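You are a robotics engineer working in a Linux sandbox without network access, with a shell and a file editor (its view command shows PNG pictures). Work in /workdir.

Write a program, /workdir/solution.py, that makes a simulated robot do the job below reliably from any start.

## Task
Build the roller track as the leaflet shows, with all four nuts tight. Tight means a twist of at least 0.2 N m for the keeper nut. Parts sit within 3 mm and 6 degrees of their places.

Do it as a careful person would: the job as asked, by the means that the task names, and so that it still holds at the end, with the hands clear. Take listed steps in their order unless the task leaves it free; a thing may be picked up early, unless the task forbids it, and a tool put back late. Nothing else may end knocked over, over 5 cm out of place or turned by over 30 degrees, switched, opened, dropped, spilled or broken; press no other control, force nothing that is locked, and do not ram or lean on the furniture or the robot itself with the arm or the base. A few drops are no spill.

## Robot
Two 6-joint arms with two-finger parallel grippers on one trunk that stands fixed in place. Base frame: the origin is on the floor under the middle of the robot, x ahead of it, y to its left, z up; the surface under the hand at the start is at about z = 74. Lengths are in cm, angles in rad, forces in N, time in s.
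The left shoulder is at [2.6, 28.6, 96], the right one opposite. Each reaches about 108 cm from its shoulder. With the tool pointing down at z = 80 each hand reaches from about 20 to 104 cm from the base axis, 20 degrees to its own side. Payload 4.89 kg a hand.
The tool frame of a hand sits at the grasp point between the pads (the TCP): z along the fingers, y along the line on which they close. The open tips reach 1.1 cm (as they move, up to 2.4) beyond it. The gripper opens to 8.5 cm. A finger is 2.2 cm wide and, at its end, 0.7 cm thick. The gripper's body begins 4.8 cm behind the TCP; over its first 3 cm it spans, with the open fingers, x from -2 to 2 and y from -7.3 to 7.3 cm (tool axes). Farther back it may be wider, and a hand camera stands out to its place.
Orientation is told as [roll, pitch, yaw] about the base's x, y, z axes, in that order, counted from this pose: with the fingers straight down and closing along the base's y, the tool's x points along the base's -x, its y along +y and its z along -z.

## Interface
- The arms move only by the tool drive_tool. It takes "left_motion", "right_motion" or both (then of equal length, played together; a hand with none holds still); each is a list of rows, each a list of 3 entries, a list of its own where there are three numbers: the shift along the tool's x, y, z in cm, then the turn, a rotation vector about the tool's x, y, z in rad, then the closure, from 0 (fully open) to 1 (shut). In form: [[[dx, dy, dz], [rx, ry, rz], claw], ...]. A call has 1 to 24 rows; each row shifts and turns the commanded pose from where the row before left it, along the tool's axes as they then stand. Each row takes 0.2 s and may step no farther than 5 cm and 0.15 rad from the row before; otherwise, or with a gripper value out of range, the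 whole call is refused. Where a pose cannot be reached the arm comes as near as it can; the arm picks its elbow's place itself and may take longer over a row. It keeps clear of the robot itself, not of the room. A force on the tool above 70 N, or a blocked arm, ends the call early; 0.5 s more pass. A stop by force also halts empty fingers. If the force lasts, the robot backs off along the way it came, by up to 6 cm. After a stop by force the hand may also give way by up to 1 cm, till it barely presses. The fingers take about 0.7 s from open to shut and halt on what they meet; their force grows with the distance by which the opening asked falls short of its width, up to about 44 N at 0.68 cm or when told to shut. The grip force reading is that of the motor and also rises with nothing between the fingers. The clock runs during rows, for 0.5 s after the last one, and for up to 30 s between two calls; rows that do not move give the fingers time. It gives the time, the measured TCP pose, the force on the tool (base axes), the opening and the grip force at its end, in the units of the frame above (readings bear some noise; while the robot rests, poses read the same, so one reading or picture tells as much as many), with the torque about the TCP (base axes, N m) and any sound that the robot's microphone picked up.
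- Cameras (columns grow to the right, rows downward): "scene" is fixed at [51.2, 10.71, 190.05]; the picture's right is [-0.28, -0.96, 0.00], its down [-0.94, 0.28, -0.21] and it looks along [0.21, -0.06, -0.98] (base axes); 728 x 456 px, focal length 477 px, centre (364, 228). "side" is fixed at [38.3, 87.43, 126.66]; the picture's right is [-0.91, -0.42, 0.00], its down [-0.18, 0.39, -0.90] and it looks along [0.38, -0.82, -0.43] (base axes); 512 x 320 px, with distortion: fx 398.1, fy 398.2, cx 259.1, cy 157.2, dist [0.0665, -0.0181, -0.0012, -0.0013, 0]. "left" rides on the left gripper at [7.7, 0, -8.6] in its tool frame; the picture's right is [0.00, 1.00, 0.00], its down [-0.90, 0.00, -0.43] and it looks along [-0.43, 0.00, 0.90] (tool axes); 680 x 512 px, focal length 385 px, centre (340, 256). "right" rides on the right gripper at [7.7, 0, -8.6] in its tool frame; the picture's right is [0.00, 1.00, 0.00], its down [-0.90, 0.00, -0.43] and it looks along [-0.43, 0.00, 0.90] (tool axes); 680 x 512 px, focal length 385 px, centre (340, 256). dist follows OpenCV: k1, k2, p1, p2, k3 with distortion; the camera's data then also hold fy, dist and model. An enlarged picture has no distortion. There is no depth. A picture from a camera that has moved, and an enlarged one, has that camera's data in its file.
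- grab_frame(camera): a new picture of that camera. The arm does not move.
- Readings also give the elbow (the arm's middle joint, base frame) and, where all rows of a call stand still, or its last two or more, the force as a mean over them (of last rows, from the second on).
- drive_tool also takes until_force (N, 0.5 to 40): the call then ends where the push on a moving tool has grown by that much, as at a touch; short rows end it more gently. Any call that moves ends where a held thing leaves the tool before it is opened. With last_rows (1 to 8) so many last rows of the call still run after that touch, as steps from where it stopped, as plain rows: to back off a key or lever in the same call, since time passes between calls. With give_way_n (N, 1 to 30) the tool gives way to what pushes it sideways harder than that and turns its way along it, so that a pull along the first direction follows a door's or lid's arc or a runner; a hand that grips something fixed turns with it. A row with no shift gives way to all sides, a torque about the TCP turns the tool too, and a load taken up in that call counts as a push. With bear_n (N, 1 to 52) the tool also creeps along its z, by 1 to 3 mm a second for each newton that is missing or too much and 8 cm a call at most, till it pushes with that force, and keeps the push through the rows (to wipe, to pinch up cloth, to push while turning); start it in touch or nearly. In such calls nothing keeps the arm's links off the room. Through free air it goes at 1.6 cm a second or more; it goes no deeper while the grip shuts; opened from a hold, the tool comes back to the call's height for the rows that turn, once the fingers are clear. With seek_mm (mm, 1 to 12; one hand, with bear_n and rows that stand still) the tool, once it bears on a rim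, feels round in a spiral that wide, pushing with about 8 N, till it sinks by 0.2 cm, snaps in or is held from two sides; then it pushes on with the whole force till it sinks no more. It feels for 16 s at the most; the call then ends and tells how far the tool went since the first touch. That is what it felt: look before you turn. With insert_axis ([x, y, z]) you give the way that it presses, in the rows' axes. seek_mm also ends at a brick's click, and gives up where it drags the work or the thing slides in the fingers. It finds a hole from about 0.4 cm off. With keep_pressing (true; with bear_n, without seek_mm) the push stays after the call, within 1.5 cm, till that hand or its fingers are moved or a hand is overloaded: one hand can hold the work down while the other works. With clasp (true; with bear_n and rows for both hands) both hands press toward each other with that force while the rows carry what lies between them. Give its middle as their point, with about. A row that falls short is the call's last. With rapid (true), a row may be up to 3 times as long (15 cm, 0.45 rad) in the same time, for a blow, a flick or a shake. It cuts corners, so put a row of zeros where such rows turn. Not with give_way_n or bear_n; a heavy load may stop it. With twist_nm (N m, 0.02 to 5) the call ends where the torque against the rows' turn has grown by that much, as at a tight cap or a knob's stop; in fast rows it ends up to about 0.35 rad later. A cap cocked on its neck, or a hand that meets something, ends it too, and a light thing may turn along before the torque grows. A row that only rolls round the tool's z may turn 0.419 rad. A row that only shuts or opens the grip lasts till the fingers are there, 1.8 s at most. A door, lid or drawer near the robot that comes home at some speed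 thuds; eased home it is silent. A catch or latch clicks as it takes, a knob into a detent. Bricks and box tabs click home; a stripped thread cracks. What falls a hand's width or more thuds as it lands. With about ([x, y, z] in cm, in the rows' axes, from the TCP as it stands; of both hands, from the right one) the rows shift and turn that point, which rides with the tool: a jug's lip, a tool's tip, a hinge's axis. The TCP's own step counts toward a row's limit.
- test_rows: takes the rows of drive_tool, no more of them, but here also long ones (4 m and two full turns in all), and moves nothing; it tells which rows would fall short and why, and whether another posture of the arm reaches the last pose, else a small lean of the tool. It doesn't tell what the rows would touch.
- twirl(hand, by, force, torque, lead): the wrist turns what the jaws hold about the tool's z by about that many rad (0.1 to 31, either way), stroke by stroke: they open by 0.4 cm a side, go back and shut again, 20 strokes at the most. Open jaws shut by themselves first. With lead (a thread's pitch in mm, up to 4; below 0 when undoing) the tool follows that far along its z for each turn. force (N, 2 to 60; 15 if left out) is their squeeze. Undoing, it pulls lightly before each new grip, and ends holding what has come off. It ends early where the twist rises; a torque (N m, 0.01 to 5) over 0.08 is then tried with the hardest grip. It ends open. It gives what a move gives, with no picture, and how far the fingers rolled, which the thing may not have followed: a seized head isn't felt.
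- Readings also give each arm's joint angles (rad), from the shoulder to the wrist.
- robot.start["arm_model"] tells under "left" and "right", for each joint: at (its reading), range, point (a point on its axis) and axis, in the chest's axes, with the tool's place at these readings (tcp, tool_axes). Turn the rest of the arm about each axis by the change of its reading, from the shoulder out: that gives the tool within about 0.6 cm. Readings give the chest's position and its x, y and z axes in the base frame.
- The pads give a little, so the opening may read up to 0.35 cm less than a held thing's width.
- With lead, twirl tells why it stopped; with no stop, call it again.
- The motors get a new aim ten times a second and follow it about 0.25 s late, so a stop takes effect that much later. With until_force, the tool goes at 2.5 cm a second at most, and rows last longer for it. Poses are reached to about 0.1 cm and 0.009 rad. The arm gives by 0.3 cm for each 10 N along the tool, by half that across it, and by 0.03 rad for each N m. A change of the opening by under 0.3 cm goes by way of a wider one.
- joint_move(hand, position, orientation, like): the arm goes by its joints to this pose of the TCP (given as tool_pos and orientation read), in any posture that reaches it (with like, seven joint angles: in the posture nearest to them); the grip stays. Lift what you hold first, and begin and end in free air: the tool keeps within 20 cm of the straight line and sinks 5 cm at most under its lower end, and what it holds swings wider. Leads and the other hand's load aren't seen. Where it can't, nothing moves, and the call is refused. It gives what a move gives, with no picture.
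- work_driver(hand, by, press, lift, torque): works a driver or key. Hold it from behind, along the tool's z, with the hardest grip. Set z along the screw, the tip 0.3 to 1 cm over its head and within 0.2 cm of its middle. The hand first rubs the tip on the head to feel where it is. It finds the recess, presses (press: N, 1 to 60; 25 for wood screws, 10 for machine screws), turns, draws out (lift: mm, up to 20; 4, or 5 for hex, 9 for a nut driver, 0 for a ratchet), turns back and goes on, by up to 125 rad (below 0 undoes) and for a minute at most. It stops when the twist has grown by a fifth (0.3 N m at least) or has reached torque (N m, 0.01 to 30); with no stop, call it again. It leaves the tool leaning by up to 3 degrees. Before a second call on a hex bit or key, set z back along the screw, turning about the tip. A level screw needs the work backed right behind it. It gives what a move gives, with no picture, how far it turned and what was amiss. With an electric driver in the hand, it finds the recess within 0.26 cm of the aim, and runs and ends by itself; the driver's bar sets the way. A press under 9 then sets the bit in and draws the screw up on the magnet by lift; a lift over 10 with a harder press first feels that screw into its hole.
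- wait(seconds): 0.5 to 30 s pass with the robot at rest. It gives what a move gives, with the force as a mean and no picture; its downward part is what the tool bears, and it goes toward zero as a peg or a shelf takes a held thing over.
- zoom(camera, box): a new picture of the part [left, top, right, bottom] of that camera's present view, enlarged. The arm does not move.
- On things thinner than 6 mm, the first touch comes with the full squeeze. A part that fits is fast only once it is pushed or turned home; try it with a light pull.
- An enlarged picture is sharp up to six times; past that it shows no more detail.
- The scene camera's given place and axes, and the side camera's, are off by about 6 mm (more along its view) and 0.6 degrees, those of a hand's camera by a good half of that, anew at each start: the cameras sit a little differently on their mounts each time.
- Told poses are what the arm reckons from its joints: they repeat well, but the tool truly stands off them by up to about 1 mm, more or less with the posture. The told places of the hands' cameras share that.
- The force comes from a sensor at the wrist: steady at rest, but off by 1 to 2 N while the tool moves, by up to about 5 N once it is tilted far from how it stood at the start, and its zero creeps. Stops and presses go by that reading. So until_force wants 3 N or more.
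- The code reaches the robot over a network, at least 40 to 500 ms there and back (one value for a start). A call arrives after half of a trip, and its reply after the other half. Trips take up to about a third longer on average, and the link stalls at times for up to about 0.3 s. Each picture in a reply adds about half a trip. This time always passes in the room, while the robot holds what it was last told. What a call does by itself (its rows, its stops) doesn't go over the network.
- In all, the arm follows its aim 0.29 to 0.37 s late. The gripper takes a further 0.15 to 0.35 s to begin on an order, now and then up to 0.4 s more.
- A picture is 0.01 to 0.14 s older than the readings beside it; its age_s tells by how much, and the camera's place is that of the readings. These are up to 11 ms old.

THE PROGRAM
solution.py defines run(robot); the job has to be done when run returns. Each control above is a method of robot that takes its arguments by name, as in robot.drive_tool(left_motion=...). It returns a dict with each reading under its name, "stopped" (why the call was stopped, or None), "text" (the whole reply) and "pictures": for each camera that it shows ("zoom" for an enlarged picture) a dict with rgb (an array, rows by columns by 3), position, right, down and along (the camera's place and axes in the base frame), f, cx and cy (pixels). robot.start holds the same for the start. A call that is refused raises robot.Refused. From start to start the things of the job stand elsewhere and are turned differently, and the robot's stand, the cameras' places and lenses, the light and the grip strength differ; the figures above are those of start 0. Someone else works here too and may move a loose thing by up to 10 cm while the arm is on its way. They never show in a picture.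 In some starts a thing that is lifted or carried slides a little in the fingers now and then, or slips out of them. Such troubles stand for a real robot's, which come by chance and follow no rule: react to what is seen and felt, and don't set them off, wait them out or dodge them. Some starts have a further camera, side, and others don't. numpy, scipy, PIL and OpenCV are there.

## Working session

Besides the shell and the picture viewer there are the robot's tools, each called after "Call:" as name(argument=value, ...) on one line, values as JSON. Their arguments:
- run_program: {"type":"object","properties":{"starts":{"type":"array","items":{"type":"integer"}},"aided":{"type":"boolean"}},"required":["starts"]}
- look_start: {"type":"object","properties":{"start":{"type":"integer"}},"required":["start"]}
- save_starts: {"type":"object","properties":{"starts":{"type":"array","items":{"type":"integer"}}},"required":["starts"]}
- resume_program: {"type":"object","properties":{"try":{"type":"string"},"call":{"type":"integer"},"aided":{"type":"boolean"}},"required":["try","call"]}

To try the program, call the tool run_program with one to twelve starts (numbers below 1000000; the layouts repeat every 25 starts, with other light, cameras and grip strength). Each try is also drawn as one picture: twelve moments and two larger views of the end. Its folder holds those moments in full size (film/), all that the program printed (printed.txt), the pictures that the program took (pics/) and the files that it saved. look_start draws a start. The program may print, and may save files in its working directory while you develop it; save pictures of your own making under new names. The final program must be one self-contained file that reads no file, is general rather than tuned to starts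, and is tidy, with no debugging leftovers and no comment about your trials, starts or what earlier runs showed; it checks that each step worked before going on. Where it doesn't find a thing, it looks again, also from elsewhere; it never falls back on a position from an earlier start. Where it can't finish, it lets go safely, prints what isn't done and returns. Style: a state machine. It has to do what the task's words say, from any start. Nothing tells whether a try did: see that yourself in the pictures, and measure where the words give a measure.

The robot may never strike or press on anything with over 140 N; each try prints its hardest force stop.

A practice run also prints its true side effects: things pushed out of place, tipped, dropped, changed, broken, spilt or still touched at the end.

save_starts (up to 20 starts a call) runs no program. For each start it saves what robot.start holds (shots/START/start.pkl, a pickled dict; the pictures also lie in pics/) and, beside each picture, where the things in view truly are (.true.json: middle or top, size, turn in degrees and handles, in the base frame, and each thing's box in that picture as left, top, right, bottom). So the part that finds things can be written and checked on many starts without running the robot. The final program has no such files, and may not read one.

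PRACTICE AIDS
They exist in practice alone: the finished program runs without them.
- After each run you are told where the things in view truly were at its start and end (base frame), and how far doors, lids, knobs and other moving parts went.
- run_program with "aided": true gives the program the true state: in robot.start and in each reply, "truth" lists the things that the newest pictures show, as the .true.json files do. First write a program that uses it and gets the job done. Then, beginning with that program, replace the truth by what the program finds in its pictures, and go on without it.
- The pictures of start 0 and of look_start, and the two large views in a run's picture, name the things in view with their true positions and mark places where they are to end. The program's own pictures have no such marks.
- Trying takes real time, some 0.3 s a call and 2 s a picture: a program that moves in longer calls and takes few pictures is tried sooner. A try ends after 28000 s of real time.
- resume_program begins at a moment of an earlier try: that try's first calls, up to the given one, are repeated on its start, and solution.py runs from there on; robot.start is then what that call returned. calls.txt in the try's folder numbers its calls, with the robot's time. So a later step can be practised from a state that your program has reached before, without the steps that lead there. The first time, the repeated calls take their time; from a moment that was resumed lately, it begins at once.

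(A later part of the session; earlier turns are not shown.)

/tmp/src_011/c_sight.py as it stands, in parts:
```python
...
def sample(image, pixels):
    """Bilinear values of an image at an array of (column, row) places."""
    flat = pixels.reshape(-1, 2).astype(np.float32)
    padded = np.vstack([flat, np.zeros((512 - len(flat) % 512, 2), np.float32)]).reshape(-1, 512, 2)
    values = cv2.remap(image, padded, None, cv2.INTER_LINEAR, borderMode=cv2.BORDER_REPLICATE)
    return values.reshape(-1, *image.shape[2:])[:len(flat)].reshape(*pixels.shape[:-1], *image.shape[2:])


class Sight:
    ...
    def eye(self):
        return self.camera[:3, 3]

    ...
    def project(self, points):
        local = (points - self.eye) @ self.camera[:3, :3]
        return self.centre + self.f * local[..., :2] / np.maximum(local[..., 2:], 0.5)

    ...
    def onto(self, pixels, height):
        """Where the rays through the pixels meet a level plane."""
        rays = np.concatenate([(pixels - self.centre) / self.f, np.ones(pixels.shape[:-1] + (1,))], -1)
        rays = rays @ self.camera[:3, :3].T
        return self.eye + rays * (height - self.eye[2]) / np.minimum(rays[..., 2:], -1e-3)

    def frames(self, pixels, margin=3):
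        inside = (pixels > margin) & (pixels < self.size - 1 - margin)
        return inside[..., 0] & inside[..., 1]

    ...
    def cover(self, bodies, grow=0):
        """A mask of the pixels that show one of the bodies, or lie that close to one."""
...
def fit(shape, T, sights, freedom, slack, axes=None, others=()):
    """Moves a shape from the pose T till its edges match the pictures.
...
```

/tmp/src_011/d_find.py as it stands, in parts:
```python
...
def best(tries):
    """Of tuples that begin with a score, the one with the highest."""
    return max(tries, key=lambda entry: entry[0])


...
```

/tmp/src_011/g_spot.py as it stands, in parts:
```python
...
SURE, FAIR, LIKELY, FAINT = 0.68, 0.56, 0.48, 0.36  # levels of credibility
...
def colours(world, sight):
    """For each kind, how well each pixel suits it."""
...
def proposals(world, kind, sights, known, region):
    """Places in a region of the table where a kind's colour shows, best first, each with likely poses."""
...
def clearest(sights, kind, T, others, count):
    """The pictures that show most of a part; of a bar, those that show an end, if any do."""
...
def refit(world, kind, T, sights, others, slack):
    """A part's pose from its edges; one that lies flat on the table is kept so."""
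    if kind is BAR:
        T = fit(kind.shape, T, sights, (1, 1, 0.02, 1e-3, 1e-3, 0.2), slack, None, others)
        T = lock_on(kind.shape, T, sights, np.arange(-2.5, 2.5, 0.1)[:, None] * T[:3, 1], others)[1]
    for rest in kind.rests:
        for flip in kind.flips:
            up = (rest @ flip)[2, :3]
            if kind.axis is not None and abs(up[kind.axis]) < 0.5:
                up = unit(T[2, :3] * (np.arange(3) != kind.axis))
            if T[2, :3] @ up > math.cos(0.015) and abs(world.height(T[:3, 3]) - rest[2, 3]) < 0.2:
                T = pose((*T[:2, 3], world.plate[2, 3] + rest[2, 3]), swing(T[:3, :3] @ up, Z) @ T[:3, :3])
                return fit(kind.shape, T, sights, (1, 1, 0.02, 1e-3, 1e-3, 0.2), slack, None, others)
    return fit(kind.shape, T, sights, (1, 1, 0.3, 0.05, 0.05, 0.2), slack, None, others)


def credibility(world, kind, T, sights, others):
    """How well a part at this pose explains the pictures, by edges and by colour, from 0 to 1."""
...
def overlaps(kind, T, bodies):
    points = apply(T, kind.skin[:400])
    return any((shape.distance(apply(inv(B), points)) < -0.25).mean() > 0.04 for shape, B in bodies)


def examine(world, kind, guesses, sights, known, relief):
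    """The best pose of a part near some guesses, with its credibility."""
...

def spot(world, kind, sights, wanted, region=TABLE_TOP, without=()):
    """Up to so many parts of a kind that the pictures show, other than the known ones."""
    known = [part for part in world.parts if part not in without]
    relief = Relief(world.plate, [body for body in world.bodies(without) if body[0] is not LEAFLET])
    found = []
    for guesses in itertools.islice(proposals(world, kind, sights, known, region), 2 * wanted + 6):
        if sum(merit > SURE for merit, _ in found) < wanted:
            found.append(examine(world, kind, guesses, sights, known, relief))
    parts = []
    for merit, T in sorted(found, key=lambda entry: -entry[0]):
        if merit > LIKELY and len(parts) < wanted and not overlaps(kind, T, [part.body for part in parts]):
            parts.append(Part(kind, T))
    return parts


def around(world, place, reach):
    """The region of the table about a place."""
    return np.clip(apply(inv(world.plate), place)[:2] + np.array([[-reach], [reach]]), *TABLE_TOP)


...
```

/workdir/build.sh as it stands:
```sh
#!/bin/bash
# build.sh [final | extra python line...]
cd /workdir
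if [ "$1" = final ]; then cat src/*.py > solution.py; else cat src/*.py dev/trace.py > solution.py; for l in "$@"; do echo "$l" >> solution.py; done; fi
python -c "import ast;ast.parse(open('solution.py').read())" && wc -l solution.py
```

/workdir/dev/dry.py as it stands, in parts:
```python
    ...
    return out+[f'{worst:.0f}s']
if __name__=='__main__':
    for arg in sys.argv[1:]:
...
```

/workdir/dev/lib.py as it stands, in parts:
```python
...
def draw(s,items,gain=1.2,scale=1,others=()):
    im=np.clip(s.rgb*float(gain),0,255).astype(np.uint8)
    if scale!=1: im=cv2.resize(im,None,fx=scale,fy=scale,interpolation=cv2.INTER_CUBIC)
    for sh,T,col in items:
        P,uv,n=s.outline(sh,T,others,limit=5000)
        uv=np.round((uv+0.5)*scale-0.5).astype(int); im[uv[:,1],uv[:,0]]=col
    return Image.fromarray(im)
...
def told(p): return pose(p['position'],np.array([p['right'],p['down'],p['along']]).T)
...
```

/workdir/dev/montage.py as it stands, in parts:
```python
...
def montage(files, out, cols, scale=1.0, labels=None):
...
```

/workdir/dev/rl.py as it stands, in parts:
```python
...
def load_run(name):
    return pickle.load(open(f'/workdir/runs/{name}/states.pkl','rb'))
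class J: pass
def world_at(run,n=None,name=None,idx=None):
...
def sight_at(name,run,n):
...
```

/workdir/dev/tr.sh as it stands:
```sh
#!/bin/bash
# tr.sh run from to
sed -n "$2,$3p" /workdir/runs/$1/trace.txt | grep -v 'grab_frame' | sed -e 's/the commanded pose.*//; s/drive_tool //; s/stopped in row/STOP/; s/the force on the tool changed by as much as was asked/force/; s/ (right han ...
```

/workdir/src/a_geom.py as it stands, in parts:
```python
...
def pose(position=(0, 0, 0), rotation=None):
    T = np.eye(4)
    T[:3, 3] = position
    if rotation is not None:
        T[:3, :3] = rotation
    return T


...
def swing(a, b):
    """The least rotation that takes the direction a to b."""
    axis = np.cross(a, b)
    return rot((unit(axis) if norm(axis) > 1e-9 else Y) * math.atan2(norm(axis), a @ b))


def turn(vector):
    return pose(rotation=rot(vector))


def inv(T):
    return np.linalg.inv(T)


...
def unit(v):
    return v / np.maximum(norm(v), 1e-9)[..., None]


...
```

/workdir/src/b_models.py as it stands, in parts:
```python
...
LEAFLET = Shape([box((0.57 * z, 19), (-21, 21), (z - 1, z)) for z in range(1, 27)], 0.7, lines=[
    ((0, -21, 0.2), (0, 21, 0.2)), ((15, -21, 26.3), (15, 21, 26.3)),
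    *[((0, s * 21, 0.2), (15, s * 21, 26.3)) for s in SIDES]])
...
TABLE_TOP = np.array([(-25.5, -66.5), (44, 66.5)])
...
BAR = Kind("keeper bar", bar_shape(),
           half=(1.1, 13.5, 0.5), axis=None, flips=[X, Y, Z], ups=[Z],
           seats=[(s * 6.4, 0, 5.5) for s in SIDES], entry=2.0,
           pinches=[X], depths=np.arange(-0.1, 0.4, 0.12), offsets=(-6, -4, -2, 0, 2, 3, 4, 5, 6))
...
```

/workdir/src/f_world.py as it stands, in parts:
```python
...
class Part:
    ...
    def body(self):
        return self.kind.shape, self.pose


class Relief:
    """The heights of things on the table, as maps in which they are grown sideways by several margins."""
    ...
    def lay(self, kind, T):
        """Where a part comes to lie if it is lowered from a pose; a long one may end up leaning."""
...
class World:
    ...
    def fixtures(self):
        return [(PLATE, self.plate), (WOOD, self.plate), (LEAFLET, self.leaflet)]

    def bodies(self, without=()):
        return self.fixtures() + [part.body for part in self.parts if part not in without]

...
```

Call:
run_program(starts=[75,92])

```text
start 75: the program ran to its end; ended at 1471 s after 393 calls; force stops 0; side effects: none; picture: runs/013_start75/film.png
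truly, at the start (base frame, cm): bearing block middle [83.3, -38.3, 75.1], turned -164.0 degrees; bearing block middle [69.1, -29.4, 75.1], turned -44.0 degrees; bearing block middle [89.8, -23.5, 75.1], turned -9.0 degrees; bearing block middle [70.7, -38.3, 75.1], turned -17.0 degrees; bearing block middle [77.9, -46.4, 75.1], turned 50.0 degrees; bearing block middle [89.2, -36.6, 75.1], turned 63.0 degrees; track roller middle [73.1, 14.2, 75.9], turned 168.0 degrees; track roller middle [86.5, 32.9, 76.7], turned -90.0 degrees; track roller middle [84.5, 44.6, 75.9], turned -107.0 degrees; keeper bar middle [66.7, -7.4, 74.5], turned -62.0 degrees; guide roller middle [70.6, 26.2, 76.0], turned 70.0 degrees; keeper bar middle [97.4, -8.0, 74.5], turned -99.0 degrees; guide roller middle [62.6, 13.7, 76.0], turned 169.0 degrees; length stop middle [75.6, -29.2, 77.7], turned -175.0 degrees; keeper nut middle [80.3, -28.7, 74.8], turned -48.0 degrees; keeper nut middle [84.4, -23.2, 74.8], turned 75.0 degrees
truly, at the end (base frame, cm): bearing block middle [78.6, 7.5, 77.9], turned -90.0 degrees; bearing block middle [91.4, -7.5, 77.9], turned -90.0 degrees; bearing block middle [91.4, 7.5, 77.9], turned -90.0 degrees; bearing block middle [78.6, 0.0, 77.9], turned -90.0 degrees; bearing block middle [78.6, -7.5, 77.9], turned 90.0 degrees; bearing block middle [91.4, 0.0, 77.9], turned 90.0 degrees; track roller middle [85.0, -7.5, 78.4], turned 90.0 degrees; track roller middle [85.0, 0.0, 78.4], turned -90.0 degrees; track roller middle [85.1, 7.4, 78.4], turned -90.0 degrees; keeper bar middle [91.4, 0.0, 79.5], turned 90.0 degrees; guide roller middle [88.4, 16.5, 80.0], turned 56.0 degrees; keeper bar middle [78.6, 0.0, 79.5], turned -90.0 degrees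; guide roller middle [81.6, 16.5, 80.0], turned 169.0 degrees; length stop middle [85.0, -16.2, 78.7], turned -89.0 degrees; keeper nut middle [91.4, -12.0, 80.7], turned -119.0 degrees; keeper nut middle [78.6, 12.0, 80.7], turned -4.0 degrees

clock 1470.9 calls 393 placed 18

start 92: the program ran to its end; ended at 1465 s after 360 calls; force stops 0; side effects: none; picture: runs/013_start92/film.png
truly, at the start (base frame, cm): bearing block middle [75.0, -15.2, 75.1], turned -126.0 degrees; bearing block middle [74.2, -40.9, 75.1], turned 27.0 degrees; bearing block middle [79.5, -41.9, 75.1], turned -149.0 degrees; bearing block middle [74.8, -2.1, 75.1], turned -174.0 degrees; bearing block middle [76.8, -60.9, 75.1], turned 94.0 degrees; bearing block middle [66.9, -46.8, 75.1], turned -56.0 degrees; track roller middle [84.9, -6.4, 76.9], turned -20.0 degrees; track roller middle [72.1, 29.2, 75.9], turned 0.0 degrees; track roller middle [94.2, 40.3, 75.9], turned 77.0 degrees; keeper bar middle [65.5, -10.0, 74.5], turned -90.0 degrees; guide roller middle [76.3, 16.7, 76.0], turned 78.0 degrees; keeper bar middle [70.6, -20.1, 74.5], turned -92.0 degrees; guide roller middle [97.2, 10.8, 76.0], turned 99.0 degrees; length stop middle [99.3, -32.4, 77.7], turned 156.0 degrees; keeper nut middle [61.0, -6.2, 74.8], turned -172.0 degrees; keeper nut middle [78.8, -52.2, 74.8], turned -37.0 degrees
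truly, at the end (base frame, cm): bearing block middle [78.6, -10.0, 77.9], turned -90.0 degrees; bearing block middle [91.4, -10.0, 77.9], turned 90.0 degrees; bearing block middle [91.4, -2.5, 77.9], turned -90.0 degrees; bearing block middle [78.6, -17.5, 77.9], turned -90.0 degrees; bearing block middle [78.6, -2.5, 77.9], turned 90.0 degrees; bearing block middle [91.4, -17.5, 77.9], turned -90.0 degrees; track roller middle [85.0, -17.5, 78.4], turned -90.0 degrees; track roller middle [85.0, -2.4, 78.4], turned -90.0 degrees; track roller middle [85.1, -10.0, 78.4], turned 90.0 degrees; keeper bar middle [78.6, -10.1, 79.5], turned -90.0 degrees; guide roller middle [88.4, 6.5, 80.0], turned 78.0 degrees; keeper bar middle [91.5, -10.0, 79.5], turned -90.0 degrees; guide roller middle [81.6, 6.5, 80.0], turned 159.0 degrees; length stop middle [85.0, -26.2, 78.7], turned -90.0 degrees; keeper nut middle [91.4, 2.0, 80.7], turned 138.0 degrees; keeper nut middle [78.6, -22.0, 80.7], turned -7.0 degrees

clock 1464.5 calls 360 placed 18
```

```bash
cd /workdir; grep "approach keeper bar\|drag" runs/013_start75/trace.txt | cut -c1-150; tail -1 runs/013_start75/trace.txt; grep -c seek_mm runs/013_start*/trace.txt; n=$(grep -n "\] drag" runs/013_start75/trace.txt | head -1 | cut -d: -f1); [ -n "$n" ] && dev/tr.sh 013_start75 $((n-3)) $((n+16))
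```

```text
[35] approach keeper bar [97.4, -8.1, 74.4] -> None right cost 7.3 w 2.2 room 2 tilt 22/23 hold [-0.0, 6.96, 2.32]
[197] approach keeper bar [66.7, -7.4, 74.4] -> 1 right cost 5.3 w 2.2 room 3 tilt 15/15 hold [-0.0, 4.62, 2.31]
[225] approach keeper bar [100.0, -36.0, 74.4] -> 0 right cost 3.3 w 2.2 room 3 tilt 0/0 hold [-0.0, 4.0, 2.03]
MB 237 cpu 81.264013631
runs/013_start75/trace.txt:1
runs/013_start92/trace.txt:0
```

```bash
cd /workdir && grep -n "^\[" runs/011_start75/trace.txt | grep -B1 -A3 "search" | tail -22 | cut -c1-100; grep "keeper bar in place" runs/011_start75/trace.txt; sed -n '1,3p;244,248p' runs/011_start75/calls.txt | cut -c1-150; grep "#24[4-7] " runs/011_start75/trace.txt | cut -c1-100
```

```text
63:[38] grip
71:[43] search
79:[47] choose
80:[47] approach bearing block [89.1, -36.6, 75.0] -> 5 right cost 4.9 w 2.6 room 3 tilt 23/23 hold 
84:[49] grip
--
449:[238] choose
450:[238] search
481:[260] choose
482:[260] search
514:[283] choose
515:[283] search
549:[308] choose
550:[308] search
580:[331] choose
581:[331] finish
* 515 keeper bar in place
1 4.5 s drive_tool
2 7.1 s drive_tool
3 7.5 s grab_frame
244 526.2 s grab_frame
245 528.8 s drive_tool
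246 529.1 s grab_frame
247 533.0 s drive_tool
248 533.3 s grab_frame
  #244 grab_frame {'camera': 'right'}
  #245 drive_tool r rows 7 claw 0.0 {} t=528.8 pos [92.35, -20.3, 95.47] F [1.2, -0.6, 0.5] M [0.07,
  #246 grab_frame {'camera': 'right'}
  #247 drive_tool r rows 13 claw 0.0 {} t=533.0 pos [94.5, -7.33, 92.77] F [0.2, -1.0, -0.9] M [0.18
```

```bash
cd /workdir && ./build.sh "RESUME=('011_start75',238)" "STOP_AT=lambda job,name: not job.world.free_seats(BAR)"
```

```text
2172 solution.py
```

Call:
resume_program(try="011_start75", call=238)

```text
start 75: the program ran to its end; ended at 866 s after 147 calls; force stops 0; side effects: none; picture: runs/014_start75/film.png
truly, at the start (base frame, cm): bearing block middle [83.3, -38.3, 75.1], turned -164.0 degrees; bearing block middle [69.1, -29.4, 75.1], turned -44.0 degrees; bearing block middle [89.8, -23.5, 75.1], turned -9.0 degrees; bearing block middle [70.7, -38.3, 75.1], turned -17.0 degrees; bearing block middle [77.9, -46.4, 75.1], turned 50.0 degrees; bearing block middle [89.2, -36.6, 75.1], turned 63.0 degrees; track roller middle [73.1, 14.2, 75.9], turned 168.0 degrees; track roller middle [86.5, 32.9, 76.7], turned -90.0 degrees; track roller middle [84.5, 44.6, 75.9], turned -107.0 degrees; keeper bar middle [66.7, -7.4, 74.5], turned -62.0 degrees; guide roller middle [70.6, 26.2, 76.0], turned 70.0 degrees; keeper bar middle [97.4, -8.0, 74.5], turned -99.0 degrees; guide roller middle [62.6, 13.7, 76.0], turned 169.0 degrees; length stop middle [75.6, -29.2, 77.7], turned -175.0 degrees; keeper nut middle [80.3, -28.7, 74.8], turned -48.0 degrees; keeper nut middle [84.4, -23.2, 74.8], turned 75.0 degrees
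truly, at the end (base frame, cm): bearing block middle [78.6, 7.5, 77.9], turned -90.0 degrees; bearing block middle [91.4, -7.5, 77.9], turned -90.0 degrees; bearing block middle [91.4, 0.0, 77.9], turned 90.0 degrees; bearing block middle [78.6, 0.0, 77.9], turned -90.0 degrees; bearing block middle [78.6, -7.5, 77.9], turned 90.0 degrees; bearing block middle [91.4, 7.5, 77.9], turned 89.0 degrees; track roller middle [85.1, -7.5, 78.4], turned 90.0 degrees; track roller middle [85.1, 0.0, 78.4], turned -90.0 degrees; track roller middle [85.1, 7.5, 78.4], turned -90.0 degrees; keeper bar middle [91.3, 0.0, 79.5], turned 90.0 degrees; guide roller middle [70.6, 26.2, 76.0], turned 70.0 degrees; keeper bar middle [80.2, -13.7, 78.4], turned -154.0 degrees; guide roller middle [62.6, 13.7, 76.0], turned 169.0 degrees; length stop middle [75.6, -29.2, 77.7], turned -175.0 degrees; keeper nut middle [80.3, -28.7, 74.8], turned -48.0 degrees; keeper nut middle [84.4, -23.2, 74.8], turned 75.0 degrees
Not done: 1 of the keeper bars not in place.
Not done: 4 of the keeper nuts not in place.
Not done: 2 of the guide rollers not in place.
Not done: 1 of the length stops not in place.
574 keeper bar: it slipped out of the fingers
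clock 866.1 calls 385 placed 10
```

```bash
cd /workdir; dev/tr.sh 014_start75 1 62 170; ls runs/014_start75/pics | head -5
```

```text
[238] choose
[238] approach keeper bar [102.6, 0.4, 74.4] -> None right cost 8.7 w 0.0 room 0 tilt 23/23 hold [-0.36, 10.95, 3.22]
  #239 r r14 c0.92 t=533.8 pos [100.57, -12.52, 86.78] F [0.8, -1.2, -0.2] op 0.73  
    recognise keeper bar True [102.62, 0.42, 74.44] moved [0.025, 0.006] merit 0.72
[240] drag
  #241 r r1 c1.0 t=536.5 pos [100.57, -12.51, 86.81] F [0.6, -1.2, -0.3] op 0.0  
  #242 r r8 c1.0 UF t=541.9 pos [100.54, -10.32, 77.62] F [0.8, -1.6, 0.3] op 0.0 STOP 8: force; 
  #243 r r19 c1.0 {'bear_n': 10, 'insert_axis': [0.28, -0.27, 0.92]} t=546.6 pos [96.52, -20.47, 77.58] F [3.1, 2.9, 8.9] op 0.0  
  #244 r r1 c1.0 t=547.8 pos [96.39, -20.65, 77.88] F [1.3, -1.5, -1.1] op 0.0  
  #245 r r1 c0.93 t=549.3 pos [96.39, -20.62, 78.01] F [1.0, -1.2, -0.8] op 0.59  
  #246 r r3 c0.93 t=550.9 pos [96.38, -21.3, 80.38] F [0.8, -1.4, -1.2] op 0.59  
  #247 r r6 c0.93 t=553.0 pos [96.43, -21.28, 86.59] F [1.2, -1.4, -0.6] op 0.59  
* 553 keeper bar dragged clear
[247] search
  #248 r r5 c0.0 t=555.1 pos [91.87, -8.16, 93.42] F [0.9, -0.8, 0.1] op 8.53  
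  #250 r r10 c0.0 t=558.6 pos [93.84, -14.62, 93.37] F [0.5, -1.1, -0.5] op 8.53  
    recognise keeper bar True [98.87, -9.49, 74.43] moved [0.531, 0.004] merit 0.63
    recognise keeper nut True [84.42, -23.12, 74.69] moved [0.045, 0.0] merit 0.95
[251] choose
[251] approach keeper bar [98.9, -9.5, 74.4] -> None right cost 9.1 w 2.2 room 2 tilt 15/15 hold [-0.0, 6.62, 2.31]
  #252 r r6 c0.61 t=563.0 pos [96.81, -16.07, 85.0] F [0.3, -1.0, -1.2] op 3.32  
    recognise keeper bar True [98.79, -9.5, 74.45] moved [0.088, 0.007] merit 0.71
[253] grip
  #254 r r6 c0.61 UF t=568.5 pos [97.23, -15.93, 76.83] F [0.6, -1.0, -0.2] op 3.32  
    home_in [0.06, -0.018, -0.069] -> [0.06, -0.018, -0.069] [0.0028, 0.0033, 0.0012]
  #255 r r1 c1.0 t=570.0 pos [97.24, -15.93, 76.83] F [-1.1, -1.1, -0.1] op 2.19  
[255] carry
  #256 r r13 c1.0 t=573.0 pos [83.8, -14.44, 86.89] F [-1.8, -0.9, -0.8] op 0.0 STOP 10: the held thing left the tool; 
  #257 r r1 c1.0 t=574.1 pos [84.0, -14.44, 86.75] F [0.2, -1.0, -0.8] op 0.0  
* 574 keeper bar: it slipped out of the fingers
  #258 r r1 c0.67 t=575.9 pos [84.0, -14.44, 86.75] F [0.5, -0.8, -0.6] op 2.81  
  #259 r r3 c0.67 t=577.4 pos [83.96, -14.43, 89.27] F [0.6, -0.5, -1.2] op 2.81  
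  #260 r r2 c0.67 t=578.8 pos [83.96, -14.43, 89.24] F [0.3, -0.4, -1.3] op 2.81  
[260] search
  #261 r r24 c0.0 t=584.6 pos [83.85, -4.79, 94.14] F [0.4, -0.6, 0.0] op 8.53  
  #263 r r23 c0.0 t=590.8 pos [84.29, -11.0, 94.13] F [0.9, 0.0, -0.2] op 8.53  
    recognise length stop True [75.54, -28.99, 77.69] moved [0.147, 0.02] merit 0.82
    recognise guide roller True [62.52, 13.62, 75.94] moved [0.023, 0.0] merit 0.8
    recognise keeper nut True [80.23, -28.54, 74.69] moved [0.134, 0.0] merit 0.9
    recognise keeper nut True [84.34, -23.05, 74.69] moved [0.101, 0.0] merit 0.85
    seat keeper bar 0 0.1 [-0.05, 0.01, -0.0]
  #265 r r5 c0.0 t=594.5 pos [73.42, -23.12, 95.44] F [1.1, 0.8, 0.3] op 8.53  
  #267 r r7 c0.0 t=597.5 pos [73.5, -46.25, 95.44] F [0.8, 1.0, 0.0] op 8.53  
  #269 r r8 c0.0 t=600.9 pos [95.96, -46.11, 95.46] F [0.8, 0.0, 0.4] op 8.53  
  #271 r r7 c0.0 t=603.9 pos [95.48, -23.18, 95.45] F [2.0, -0.7, 0.6] op 8.53  
  #273 r r13 c0.0 t=608.2 pos [94.93, -9.4, 92.74] F [1.0, -1.8, -0.2] op 8.53  
  #275 r r8 c0.0 t=611.4 pos [70.47, 0.85, 95.5] F [0.9, 0.1, 0.2] op 8.53  
  #277 r r12 c0.0 t=615.5 pos [42.63, -32.09, 110.0] F [0.8, 0.0, -0.9] op 8.53  
  #278 l r16 c0.0 t=619.6 pos [74.55, 23.35, 94.57] F [0.0, 0.2, -0.3] op 8.53  
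275_right.json
275_right.png
278_right.json
278_right.png
287_right.json
```

```bash
cd /workdir/dev && cat > w8.py <<'E'
from rl import *
name='014_start75'; run=load_run(name)
w,arms,d=world_at(run,name='finish')
ims=[draw(sight_at(name,run,n),[],gain=1.3) for n in (262,264)]
montage(ims,'m1.png',2,0.9)
E
OPENBLAS_NUM_THREADS=1 timeout 100 python w8.py; cd ../runs; for d in 009_* 010_* 011_* 013_* 014_*; do awk '/ approach /{k=$3" "$4; match($0,/hold \[[^]]*\]/); split(substr($0,RSTART+6,RLENGTH-7),h,","); off=h[2]<0?-h[2]:h[2]} /\] carry/{ if(k=="keeper bar") print "carry",int(off+0.5)} /slipped out/{ if(k=="keeper bar") print "slip",int(off+0.5)}' $d/trace.txt; done | sort | uniq -c | tr '\n' ';'; for d in 009_* 011_* 013_*; do awk '/ approach /{k=$3" "$4} /\] carry/{print "carry",k} /slipped out/{print "slip",k}' $d/trace.txt; done | sort | uniq -c | tr '\n' ';'
```

```text
      3 carry 0;      5 carry 3;    261 carry 4;     38 carry 5;      3 carry 7;      1 carry 9;      1 slip 0;    110 slip 4;      9 slip 5;      1 slip 7;      1 slip 9;    147 carry bearing block;     37 carry guide roller;    151 carry keeper bar;     93 carry keeper nut;     20 carry length stop;     73 carry track roller;      6 slip bearing block;      1 slip guide roller;     80 slip keeper bar;      3 slip keeper nut;      1 slip length stop;      4 slip track roller;
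```

View /workdir/dev/m1.png

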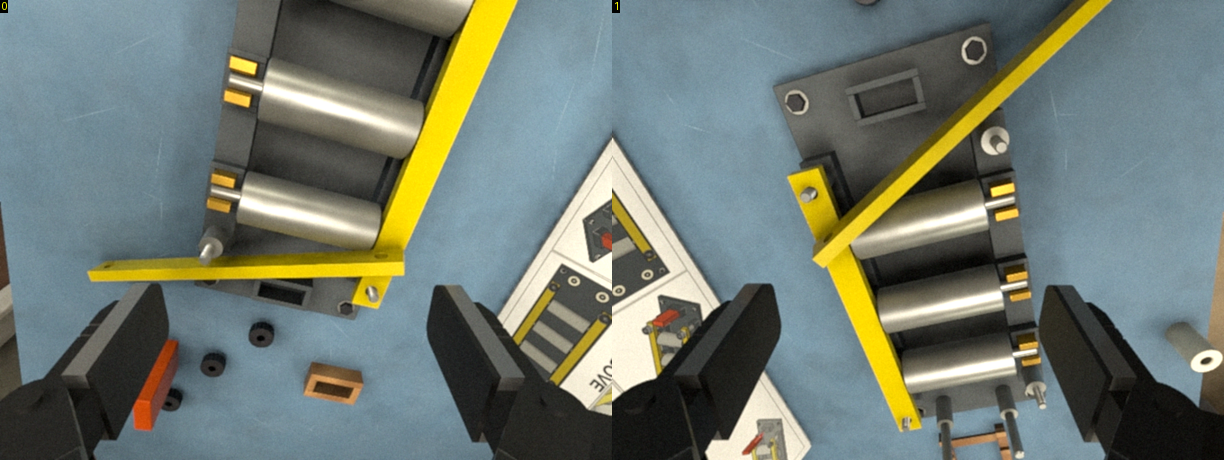

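```bash
cd /workdir/runs; for d in 009_* 010_* 011_* 013_*; do echo -n "$d:$(grep -c 'bar: it slipped' $d/trace.txt)/$(grep -c 'approach keeper bar' $d/trace.txt) "; done; echo; grep -h -B4 "bar: it slipped" 011_*/trace.txt | grep -v "^\[\|grab" | sed -e 's/ M \[[^]]*\]//; s/the commanded pose.*//' | cut -c1-200; grep -h -B4 "bar: it slipped" 010_start55/trace.txt | grep -v "^\[\|grab" | sed -e 's/ M \[[^]]*\]//; s/the commanded pose.*//' | cut -c1-200 | head -8
```

```text
009_start25:1/3 009_start27:31/59 009_start28:6/14 009_start29:1/1 009_start36:1/3 009_start37:36/57 009_start39:1/8 009_start42:0/2 009_start43:0/2 009_start44:0/2 010_start50:0/9 010_start51:2/47 010_start52:7/52 010_start54:4/49 010_start55:4/30 010_start56:10/43 010_start57:0/0 010_start64:6/50 010_start67:8/20 010_start69:0/47 011_start58:0/2 011_start61:2/4 011_start75:0/3 011_start77:0/3 011_start79:1/4 011_start82:0/2 011_start89:0/2 011_start92:0/2 011_start93:0/2 011_start94:0/2 013_start75:0/3 013_start92:0/2 
  #333 drive_tool r rows 1 claw 1.0 {} t=702.0 pos [67.14, 0.2, 76.7] F [1.1, 0.6, 0.6] op 2.21  
  #334 drive_tool r rows 12 claw 1.0 {} t=704.2 pos [73.35, -0.89, 86.76] F [-0.5, 1.1, 2.3] op 0.0 stopped in row 9 (right hand): the held thing left the tool; 
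  #335 drive_tool r rows 1 claw 1.0 {} t=705.1 pos [73.33, -0.96, 86.55] F [0.0, 0.0, 0.6] op 0.0  
* 705 keeper bar: it slipped out of the fingers
--
  #372 drive_tool l rows 1 claw 1.0 {} t=773.6 pos [73.14, 20.71, 76.53] F [-0.5, 0.7, 0.9] op 2.21  
  #373 drive_tool l rows 11 claw 1.0 {} t=775.9 pos [74.88, 15.34, 86.38] F [-0.7, -0.4, -0.1] op 0.0 stopped in row 9 (left hand): the held thing left the tool; 
  #374 drive_tool l rows 1 claw 1.0 {} t=776.8 pos [74.86, 15.56, 86.37] F [-0.9, 0.4, 0.2] op 0.0  
* 777 keeper bar: it slipped out of the fingers
--
  #262 drive_tool r rows 1 claw 1.0 {} t=574.8 pos [48.22, -46.38, 76.52] F [0.6, 0.2, 0.2] op 2.18  
  #263 drive_tool r rows 12 claw 1.0 {} t=577.3 pos [53.64, -50.0, 86.16] F [1.4, 0.5, -0.9] op 0.0 stopped in row 9 (right hand): the held thing left the tool; 
  #264 drive_tool r rows 1 claw 1.0 {} t=578.4 pos [53.46, -49.9, 86.31] F [0.3, 0.5, -0.3] op 0.0  
* 578 keeper bar: it slipped out of the fingers
* 781 keeper bar: to be taken afresh
  #385 drive_tool r rows 9 claw 1.0 {} t=783.6 pos [72.93, -4.56, 86.31] F [-0.5, 0.0, 0.0] op 0.0 stopped in row 9 (right hand): the held thing left the tool; 
  #386 drive_tool r rows 1 claw 1.0 {} t=784.6 pos [73.1, -4.47, 86.46] F [-1.0, -0.1, 0.8] op 0.0  
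* 785 keeper bar: it slipped out of the fingers
--
  #502 drive_tool r rows 1 claw 1.0 {} t=1023.2 pos [69.98, -4.64, 76.98] F [-0.8, -0.9, 1.2] op 2.19  
  #503 drive_tool r rows 12 claw 1.0 {} t=1026.0 pos [85.27, -4.33, 87.38] F [-4.9, 0.6, 0.6] op 0.0 stopped in row 11 (right hand): the held thing left the tool; 
  #504 drive_tool r rows 1 claw 1.0 {} t=1027.0 pos [84.4, -4.58, 87.07] F [-0.9, 0.1, 0.1] op 0.0  
```

```bash
cd /workdir/dev && cat > bars.py <<'E'
from rl import *
def cases():
    for f in sorted(glob.glob('/workdir/runs/01[0-9]_*/states.pkl')+glob.glob('/workdir/runs/02[0-9]_*/states.pkl')):
        name=f.split('/')[-2]; txt=open(f.replace('states.pkl','trace.txt')).read().split('\n')
        slips=[]
        for i,l in enumerate(txt):
            if 'bar: it slipped' in l:
                s=next((m for m in txt[i:i+12] if m.endswith('] search')),None)
                if s: slips.append(int(s[1:s.index(']')]))
        if not slips: continue
        run=load_run(name)
        for n in slips:
            i=[k for k,(m,nm,d) in enumerate(run['states']) if m==n and nm=='search'][0]
            w,arms,d=world_at(run,idx=i)
            nxt=run['states'][i+1][0] if i+1<len(run['states']) else 1e9
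            ns=[l[0] for l in run['looks'] if n<l[0]<=nxt]
            yield name,n,w,arms,d,[sight_at(name,run,k) for k in ns[:2]],len(ns),run
if __name__=='__main__':
    ims=[];lab=[]
    for name,n,w,arms,d,ss,k,run in cases():
        t0=time.time(); found=spot(w,BAR,ss,1,around(w,d['counts'][1],25))
        T=found[0].pose if found else None
        m=credibility(w,BAR,T,clearest(ss,BAR,T,w.bodies(),3),w.bodies()) if found else 0
        L=inv(w.plate)@T if found else np.eye(4)
        print(name[4:],n,k,round(m,2),L[:3,3].round(1),L[2,:2].round(2),f'{time.time()-t0:.1f}s',end=' | ' )
        if m<0.62 and ss:
            for s in ss[:2]: ims.append(draw(s,[(BAR.shape,T,(255,0,0))] if found else [],gain=1.2)); lab.append(f'{name} {n} {m:.2f}')
    if ims: montage(ims[:16],'m1.png',4,0.5,lab)
E
OPENBLAS_NUM_THREADS=1 timeout 500 python bars.py
```

```text
start51 371 2 0.92 [3.2 0.2 7. ] [ 0.01 -0.03] 3.2s | start51 865 2 0 [0. 0. 0.] [0. 0.] 2.2s | start52 324 2 0.76 [ 7.  -0.1  4.3] [-0.01  0.09] 0.8s | start52 360 2 0.53 [-7.6  4.5  5.7] [-0.01 -0.4 ] 2.4s | start52 385 2 0.76 [5.6 0.1 5.4] [0.07 0.11] 1.6s | start52 406 2 0.48 [  2.1 -13.7   5. ] [ 0.13 -0.34] 3.5s | start52 435 2 0.97 [3.2 0.4 6.8] [0.01 0.  ] 2.0s | start52 587 2 0.87 [10.   0.3  1.6] [0.07 0.01] 2.0s | start52 649 2 0.82 [6.3 0.1 5.4] [-0.04 -0.  ] 1.6s | start54 289 2 0.9 [4.4 0.1 6.7] [0. 0.] 1.2s | start54 307 2 0.88 [1.1 1.2 6.7] [-0.03  0.01] 2.4s | start54 325 12 0 [0. 0. 0.] [0. 0.] 3.0s | start54 701 2 0.93 [4.3 0.2 6.6] [ 0. -0.] 2.2s | start55 389 2 0.96 [-9.8 -0.5  3.7] [ 0.01 -0.24] 0.9s | start55 507 2 0.85 [ 6.4 -0.   5.5] [-0.  0.] 1.6s | start55 595 2 0.95 [1.3 1.1 6.7] [-0.01  0.  ] 0.9s | start55 613 2 0.31 [10.9 -0.4  0.5] [-0. -0.] 1.0s | start56 295 2 0.72 [6.4 0.  5.3]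 [-0.05 -0.  ] 2.2s | start56 340 2 0.54 [-6.2  1.7  6.2] [-0.   -0.08] 3.2s | start56 363 2 0.76 [-6.5 -0.   6.1] [ 0.02 -0.04] 1.2s | start56 453 2 0.73 [ 5.6 -0.1  6.6] [0.17 0.02] 0.7s | start56 476 2 0.92 [1.7 0.9 6.7] [-0.01  0.01] 1.7s | start56 494 12 0 [0. 0. 0.] [0. 0.] 2.2s | start56 537 2 0.93 [-10.1   0.9   3.7] [-0.18 -0.23] 0.7s | start56 691 2 0.76 [-6.4 -0.1  6.1] [ 0.02 -0.04] 1.0s | start56 718 2 0.88 [-10.1   0.9   3.7] [-0.2  -0.23] 0.8s | start56 831 2 0.84 [-14.9  -0.    0.5] [-0.  0.] 0.7s | start64 375 2 0.79 [-15.3   8.9   0.5] [ 0. -0.] 0.7s | start64 462 2 0.75 [3.1 0.4 7. ] [-0.01 -0.03] 3.5s | start64 590 2 0.77 [1.7 1.7 6.9] [0.01 0.01] 1.4s | start64 662 2 0.58 [-6.   4.   4.1] [ 0.09 -0.27] 2.4s | start64 893 12 0.0 [9.9 9.2 1.7] [ 0.11 -0.03] 2.7s | start64 1058 2 0.61 [ 6.3 -0.1  6.1] [-0.01  0.04] 3.7s | start67 357 2 0.82 [2.7 0.5 6.7] [-0.01  0.01] 2.9s | start67 375 12 0.79 [-0.6  2.   6.7] [-0.   -0.05] 1.9s | start67 429 2 0.82 [-9.4  0.9  0.5] [-0.  0.] 0.8s | start67 543 2 0.7 [-8.2  0.2  5.9] [-0.1  -0.07] 1.1s | start67 567 2 0.67 [-5.8  0.   6.9] [-0.08 -0.02] 3.1s | start67 584 2 0.71 [-5.8  0.1  7. ] [ 0.01 -0.03] 2.1s | start67 602 2 0.84 [-2.8  0.6  6.9] [-0.01  0.01] 1.1s | start67 654 2 0.8 [ 5.7 -0.   6.5] [0.18 0.01] 1.5s | start61 338 2 0.83 [-18.6   4.5   0.5] [-0.  0.] 0.4s | start61 377 2 0.92 [-11.7  16.7   0.5] [-0.  0.] 0.4s | start79 267 2 0.82 [-18.3  -4.8   0.5] [-0. -0.] 0.7s | start75 260 12 0 [0. 0. 0.] [0. 0.] 1.2s | 
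```

View /workdir/dev/m1.png

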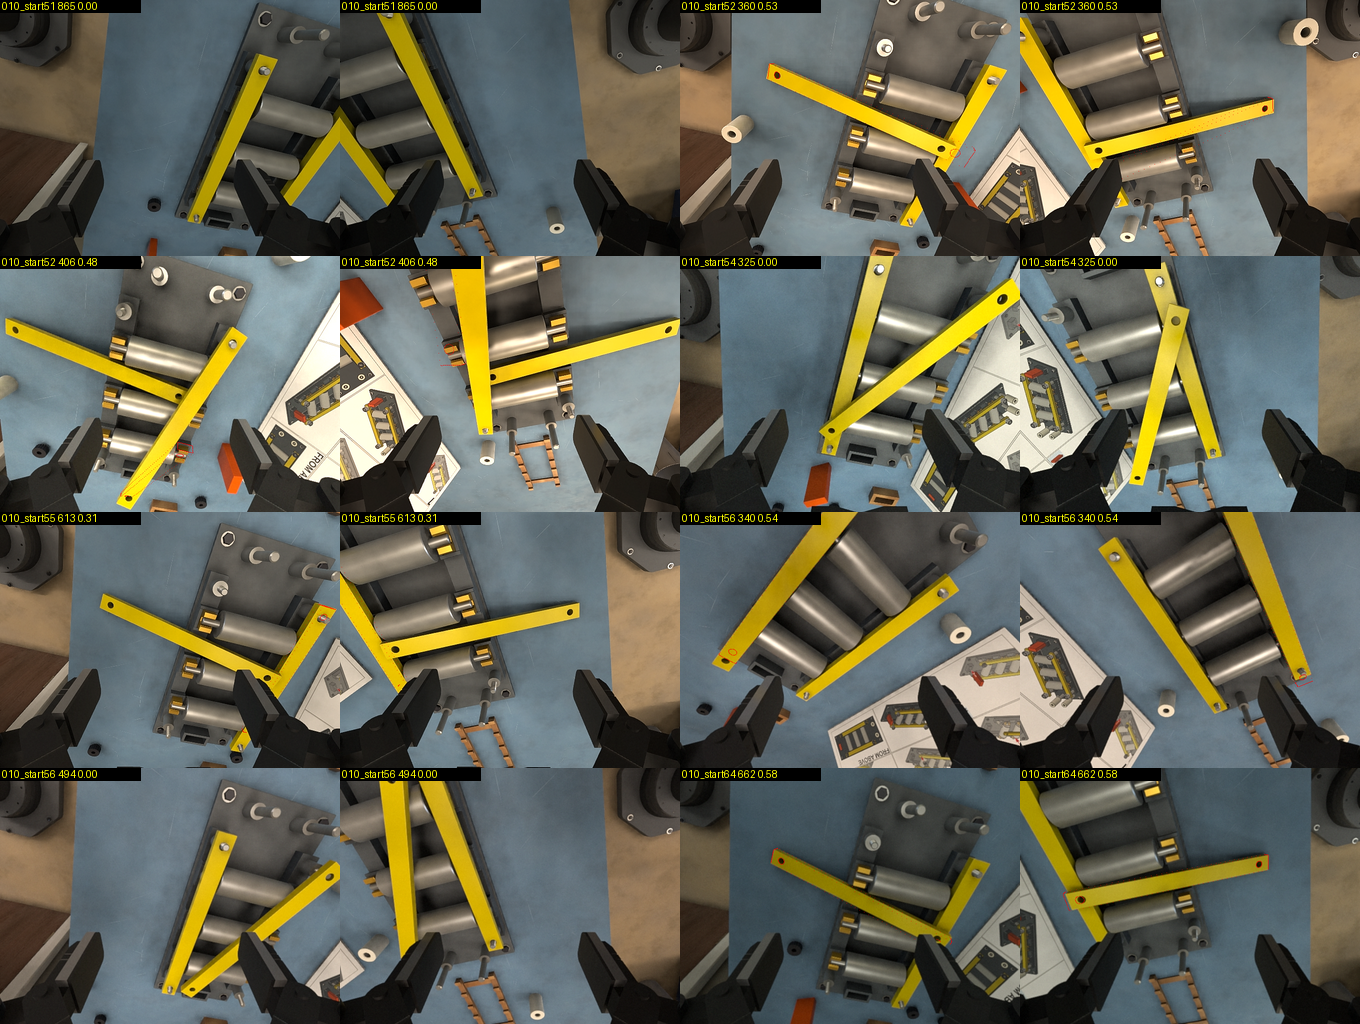

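```bash
cd /workdir && python - <<'E'
def sub(f,a,b):
    s=open(f).read(); assert s.count(a)==1,(f,a,s.count(a)); open(f,'w').write(s.replace(a,b))
g='src/g_spot.py'
sub(g,'''def spot(world, kind, sights, wanted, region=TABLE_TOP, without=()):
    """Up to so many parts of a kind that the pictures show, other than the known ones."""
    known = [part for part in world.parts if part not in without]
    relief = Relief(world.plate, [body for body in world.bodies(without) if body[0] is not LEAFLET])
    found = []
    for guesses in itertools.islice(proposals(world, kind, sights, known, region), 2 * wanted + 6):
        if sum(merit > SURE for merit, _ in found) < wanted:
            found.append(examine(world, kind, guesses, sights, known, relief))
''','''def yellow_depth(world, sight, bars):
    """For each pixel, about how many cm it lies inside a patch of a bar's colour; nought where that can't be told."""
    yellow = cv2.morphologyEx(np.uint8(colours(world, sight)[BAR] > 110), cv2.MORPH_CLOSE, np.ones((13, 13)))
    inside, outside = (cv2.distanceTransform(mask, cv2.DIST_L2, 3) for mask in (yellow, 1 - yellow))
    return np.clip((inside - outside) * 27 / sight.f, -0.6, 1) * (1 - sight.cover(sight.blockers + bars, 3))


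def trace_bar(world, sights, bars):
    """The pose of the line in space that runs through most yellow, apart from the given bars, or None.

    A population of lines, each given by its two ends, is bred towards it."""
    rng = np.random.default_rng(0)
    fields = [(sight, yellow_depth(world, sight, bars)) for sight in sights]
    seeds = [(sight, np.argwhere(field > 0.25)[:, ::-1]) for sight, field in fields]
    lines = [sight.onto(rng.choice(pixels, (1500, 2)), world.plate[2, 3] + rng.uniform(0.5, 8, (1500, 2, 1)))
             for sight, pixels in seeds if len(pixels) > 100]
    if not lines:
        return None
    lines = np.vstack(lines)
    for noise in np.geomspace(1, 0.03, 40):
        lines[..., 2] = np.clip(lines[..., 2], world.plate[2, 3] + 0.4, world.plate[2, 3] + 14)
        along = unit(lines[:, 1] - lines[:, 0])
        along *= np.sign(along @ along[0])[:, None]
        points = lines.mean(1)[:, None] + np.linspace(-12.9, 12.9, 18)[:, None] * along[:, None]
        views = [(sight.project(points), sight, field) for sight, field in fields]
        scores = sum((sample(field, pixels) * sight.frames(pixels)).sum(1) for pixels, sight, field in views)
        fittest = points[np.argsort(-scores)[:60]][:, [0, -1]]
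        a, b, c = rng.choice(fittest, (3, 300))
        lines = np.vstack([fittest, a + 0.6 * (b - c) + rng.normal(0, noise, a.shape)])
    along = unit(lines[0, 1] - lines[0, 0])
    across = unit(np.cross(along, Z))
    return pose(lines[0].mean(0), np.transpose([across, along, np.cross(across, along)]))


def examine_bars(world, sights, known, relief):
    """Credibilities and poses of bars, which may lie flat, lean on something or stand on edge."""
    others = world.fixtures() + [part.body for part in known]
    bars = [body for body in others if body[0] is BAR.shape]
    while (traced := trace_bar(world, sights, bars)) is not None:
        views = clearest(sights, BAR, traced, others, 3)
        starts = [relief.lay(BAR, pose(traced[:3, 3], swing(traced[:3, 2], Z) @ traced[:3, :3]))]
        starts += [traced @ turn(roll * Y) for roll in np.arange(-2, 4) * np.pi / 6]
        fits = [refit(world, BAR, T, views, others, 0.5) for T in starts]
        merit, T = best((credibility(world, BAR, T, views, others) * (not overlaps(BAR, T, others)), T) for T in fits)
        bars.append((BAR.shape, T if merit > LIKELY else traced))
        yield merit, T


def spot(world, kind, sights, wanted, region=TABLE_TOP, without=()):
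    """Up to so many parts of a kind that the pictures show, other than the known ones."""
    known = [part for part in world.parts if part not in without]
    relief = Relief(world.plate, [body for body in world.bodies(without) if body[0] is not LEAFLET])
    candidates = examine_bars(world, sights, known, relief) if kind is BAR else (
        examine(world, kind, guesses, sights, known, relief) for guesses in proposals(world, kind, sights, known, region))
    found = []
    for candidate in itertools.islice(candidates, wanted + 1 if kind is BAR else 2 * wanted + 6):
        found.append(candidate)
        if sum(merit > SURE for merit, _ in found) == wanted:
            break
''')
sub(g,'''    return fit(kind.shape, T, sights, (1, 1, 0.3, 0.05, 0.05, 0.2), slack, None, others)''','''    return fit(kind.shape, T, sights, (1, 1, 0.3, 0.08, 0.08, 0.2), slack, None, others)''')
E
cd dev && sed -i "s/print(name\[4:\],n,k,round(m,2),L\[:3,3\].round(1),L\[2,:2\].round(2),f'{time.time()-t0:.1f}s',end=' | ' )/print(name[9:],n,round(m,2),*L[:3,3].round(1),*L[2,:2].round(2),f'{time.time()-t0:.0f}s',end='|')/; s/m<0.62/m<0.7/" bars.py && OPENBLAS_NUM_THREADS=1 timeout 550 python bars.py
```

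```text
51 371 0 0.0 0.0 0.0 0.0 0.0 1s|51 865 0.79 5.8 6.3 6.9 -0.46 -0.49 1s|52 324 0.94 1.0 1.2 6.7 -0.0 -0.0 1s|52 360 0.98 -7.0 3.6 3.6 0.02 -0.23 1s|52 385 0.61 4.7 -9.0 7.9 -0.77 0.53 1s|52 406 0.77 3.0 0.6 7.8 -0.0 -0.18 1s|52 435 0.82 3.2 0.4 7.1 -0.0 -0.02 1s|52 587 0.94 -9.3 1.9 4.1 0.08 0.27 1s|52 649 0.9 -1.5 2.1 6.7 -0.03 -0.01 1s|54 289 0.52 4.7 0.1 7.0 -0.03 0.02 1s|54 307 0.88 1.1 1.2 6.7 0.03 -0.01 1s|54 325 0.9 -0.5 2.2 6.9 0.09 0.03 1s|54 701 0.56 4.6 0.2 6.6 0.01 -0.0 1s|55 389 0.97 -9.8 -0.5 3.7 -0.02 0.24 1s|55 507 0.97 -9.1 -3.3 3.0 -0.01 -0.19 1s|55 595 0.96 1.3 1.1 6.7 0.01 -0.0 1s|55 613 0.89 -7.8 4.0 3.5 -0.01 0.22 1s|56 295 0.92 2.0 0.8 6.7 0.04 -0.01 1s|56 340 0.88 6.4 -0.1 5.3 0.07 -0.01 1s|56 363 0.74 -6.5 -0.0 6.2 0.03 -0.05 1s|56 453 0 0.0 0.0 0.0 0.0 0.0 1s|56 476 0.92 1.7 0.9 6.7 0.01 -0.01 1s|56 494 0 0.0 0.0 0.0 0.0 0.0 1s|56 537 0.93 -10.1 0.9 3.7 0.25 0.23 1s|56 691 0.75 -6.4 -0.1 6.4 0.03 -0.06 1s|56 718 0.88 -10.1 0.9 3.6 0.22 0.23 1s|56 831 0.9 -14.8 -0.0 0.3 0.17 0.0 1s|64 375 0.79 -15.2 8.8 0.3 -0.06 -0.01 1s|64 462 0 0.0 0.0 0.0 0.0 0.0 2s|64 590 0.78 1.7 1.7 6.9 -0.01 -0.01 1s|64 662 0.74 -5.9 4.1 3.8 0.09 -0.23 1s|64 893 0.88 -12.7 6.7 4.0 0.63 0.21 1s|64 1058 0.65 6.4 -0.2 4.8 -0.01 -0.12 2s|67 357 0.79 2.7 0.5 6.7 0.01 -0.01 2s|67 375 0.8 -0.6 2.0 6.7 0.0 0.05 1s|67 429 0.87 -9.3 0.9 0.3 -0.05 -0.0 1s|67 543 0 0.0 0.0 0.0 0.0 0.0 2s|67 567 0.52 -6.1 -0.0 6.4 -0.11 -0.06 1s|67 584 0.55 -5.8 -0.5 7.1 0.04 0.01 2s|67 602 0.84 -2.8 0.6 6.8 -0.01 0.0 1s|67 654 0.51 4.5 -10.5 6.8 -0.82 0.54 1s|61 338 0.9 -18.7 4.5 0.4 -0.18 0.01 1s|61 377 0.98 -11.6 16.7 0.4 0.09 -0.01 1s|79 267 0.84 -18.4 -4.8 0.4 -0.19 -0.0 1s|75 260 0.82 -4.8 -13.8 4.2 -0.96 -0.24 1s|
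```

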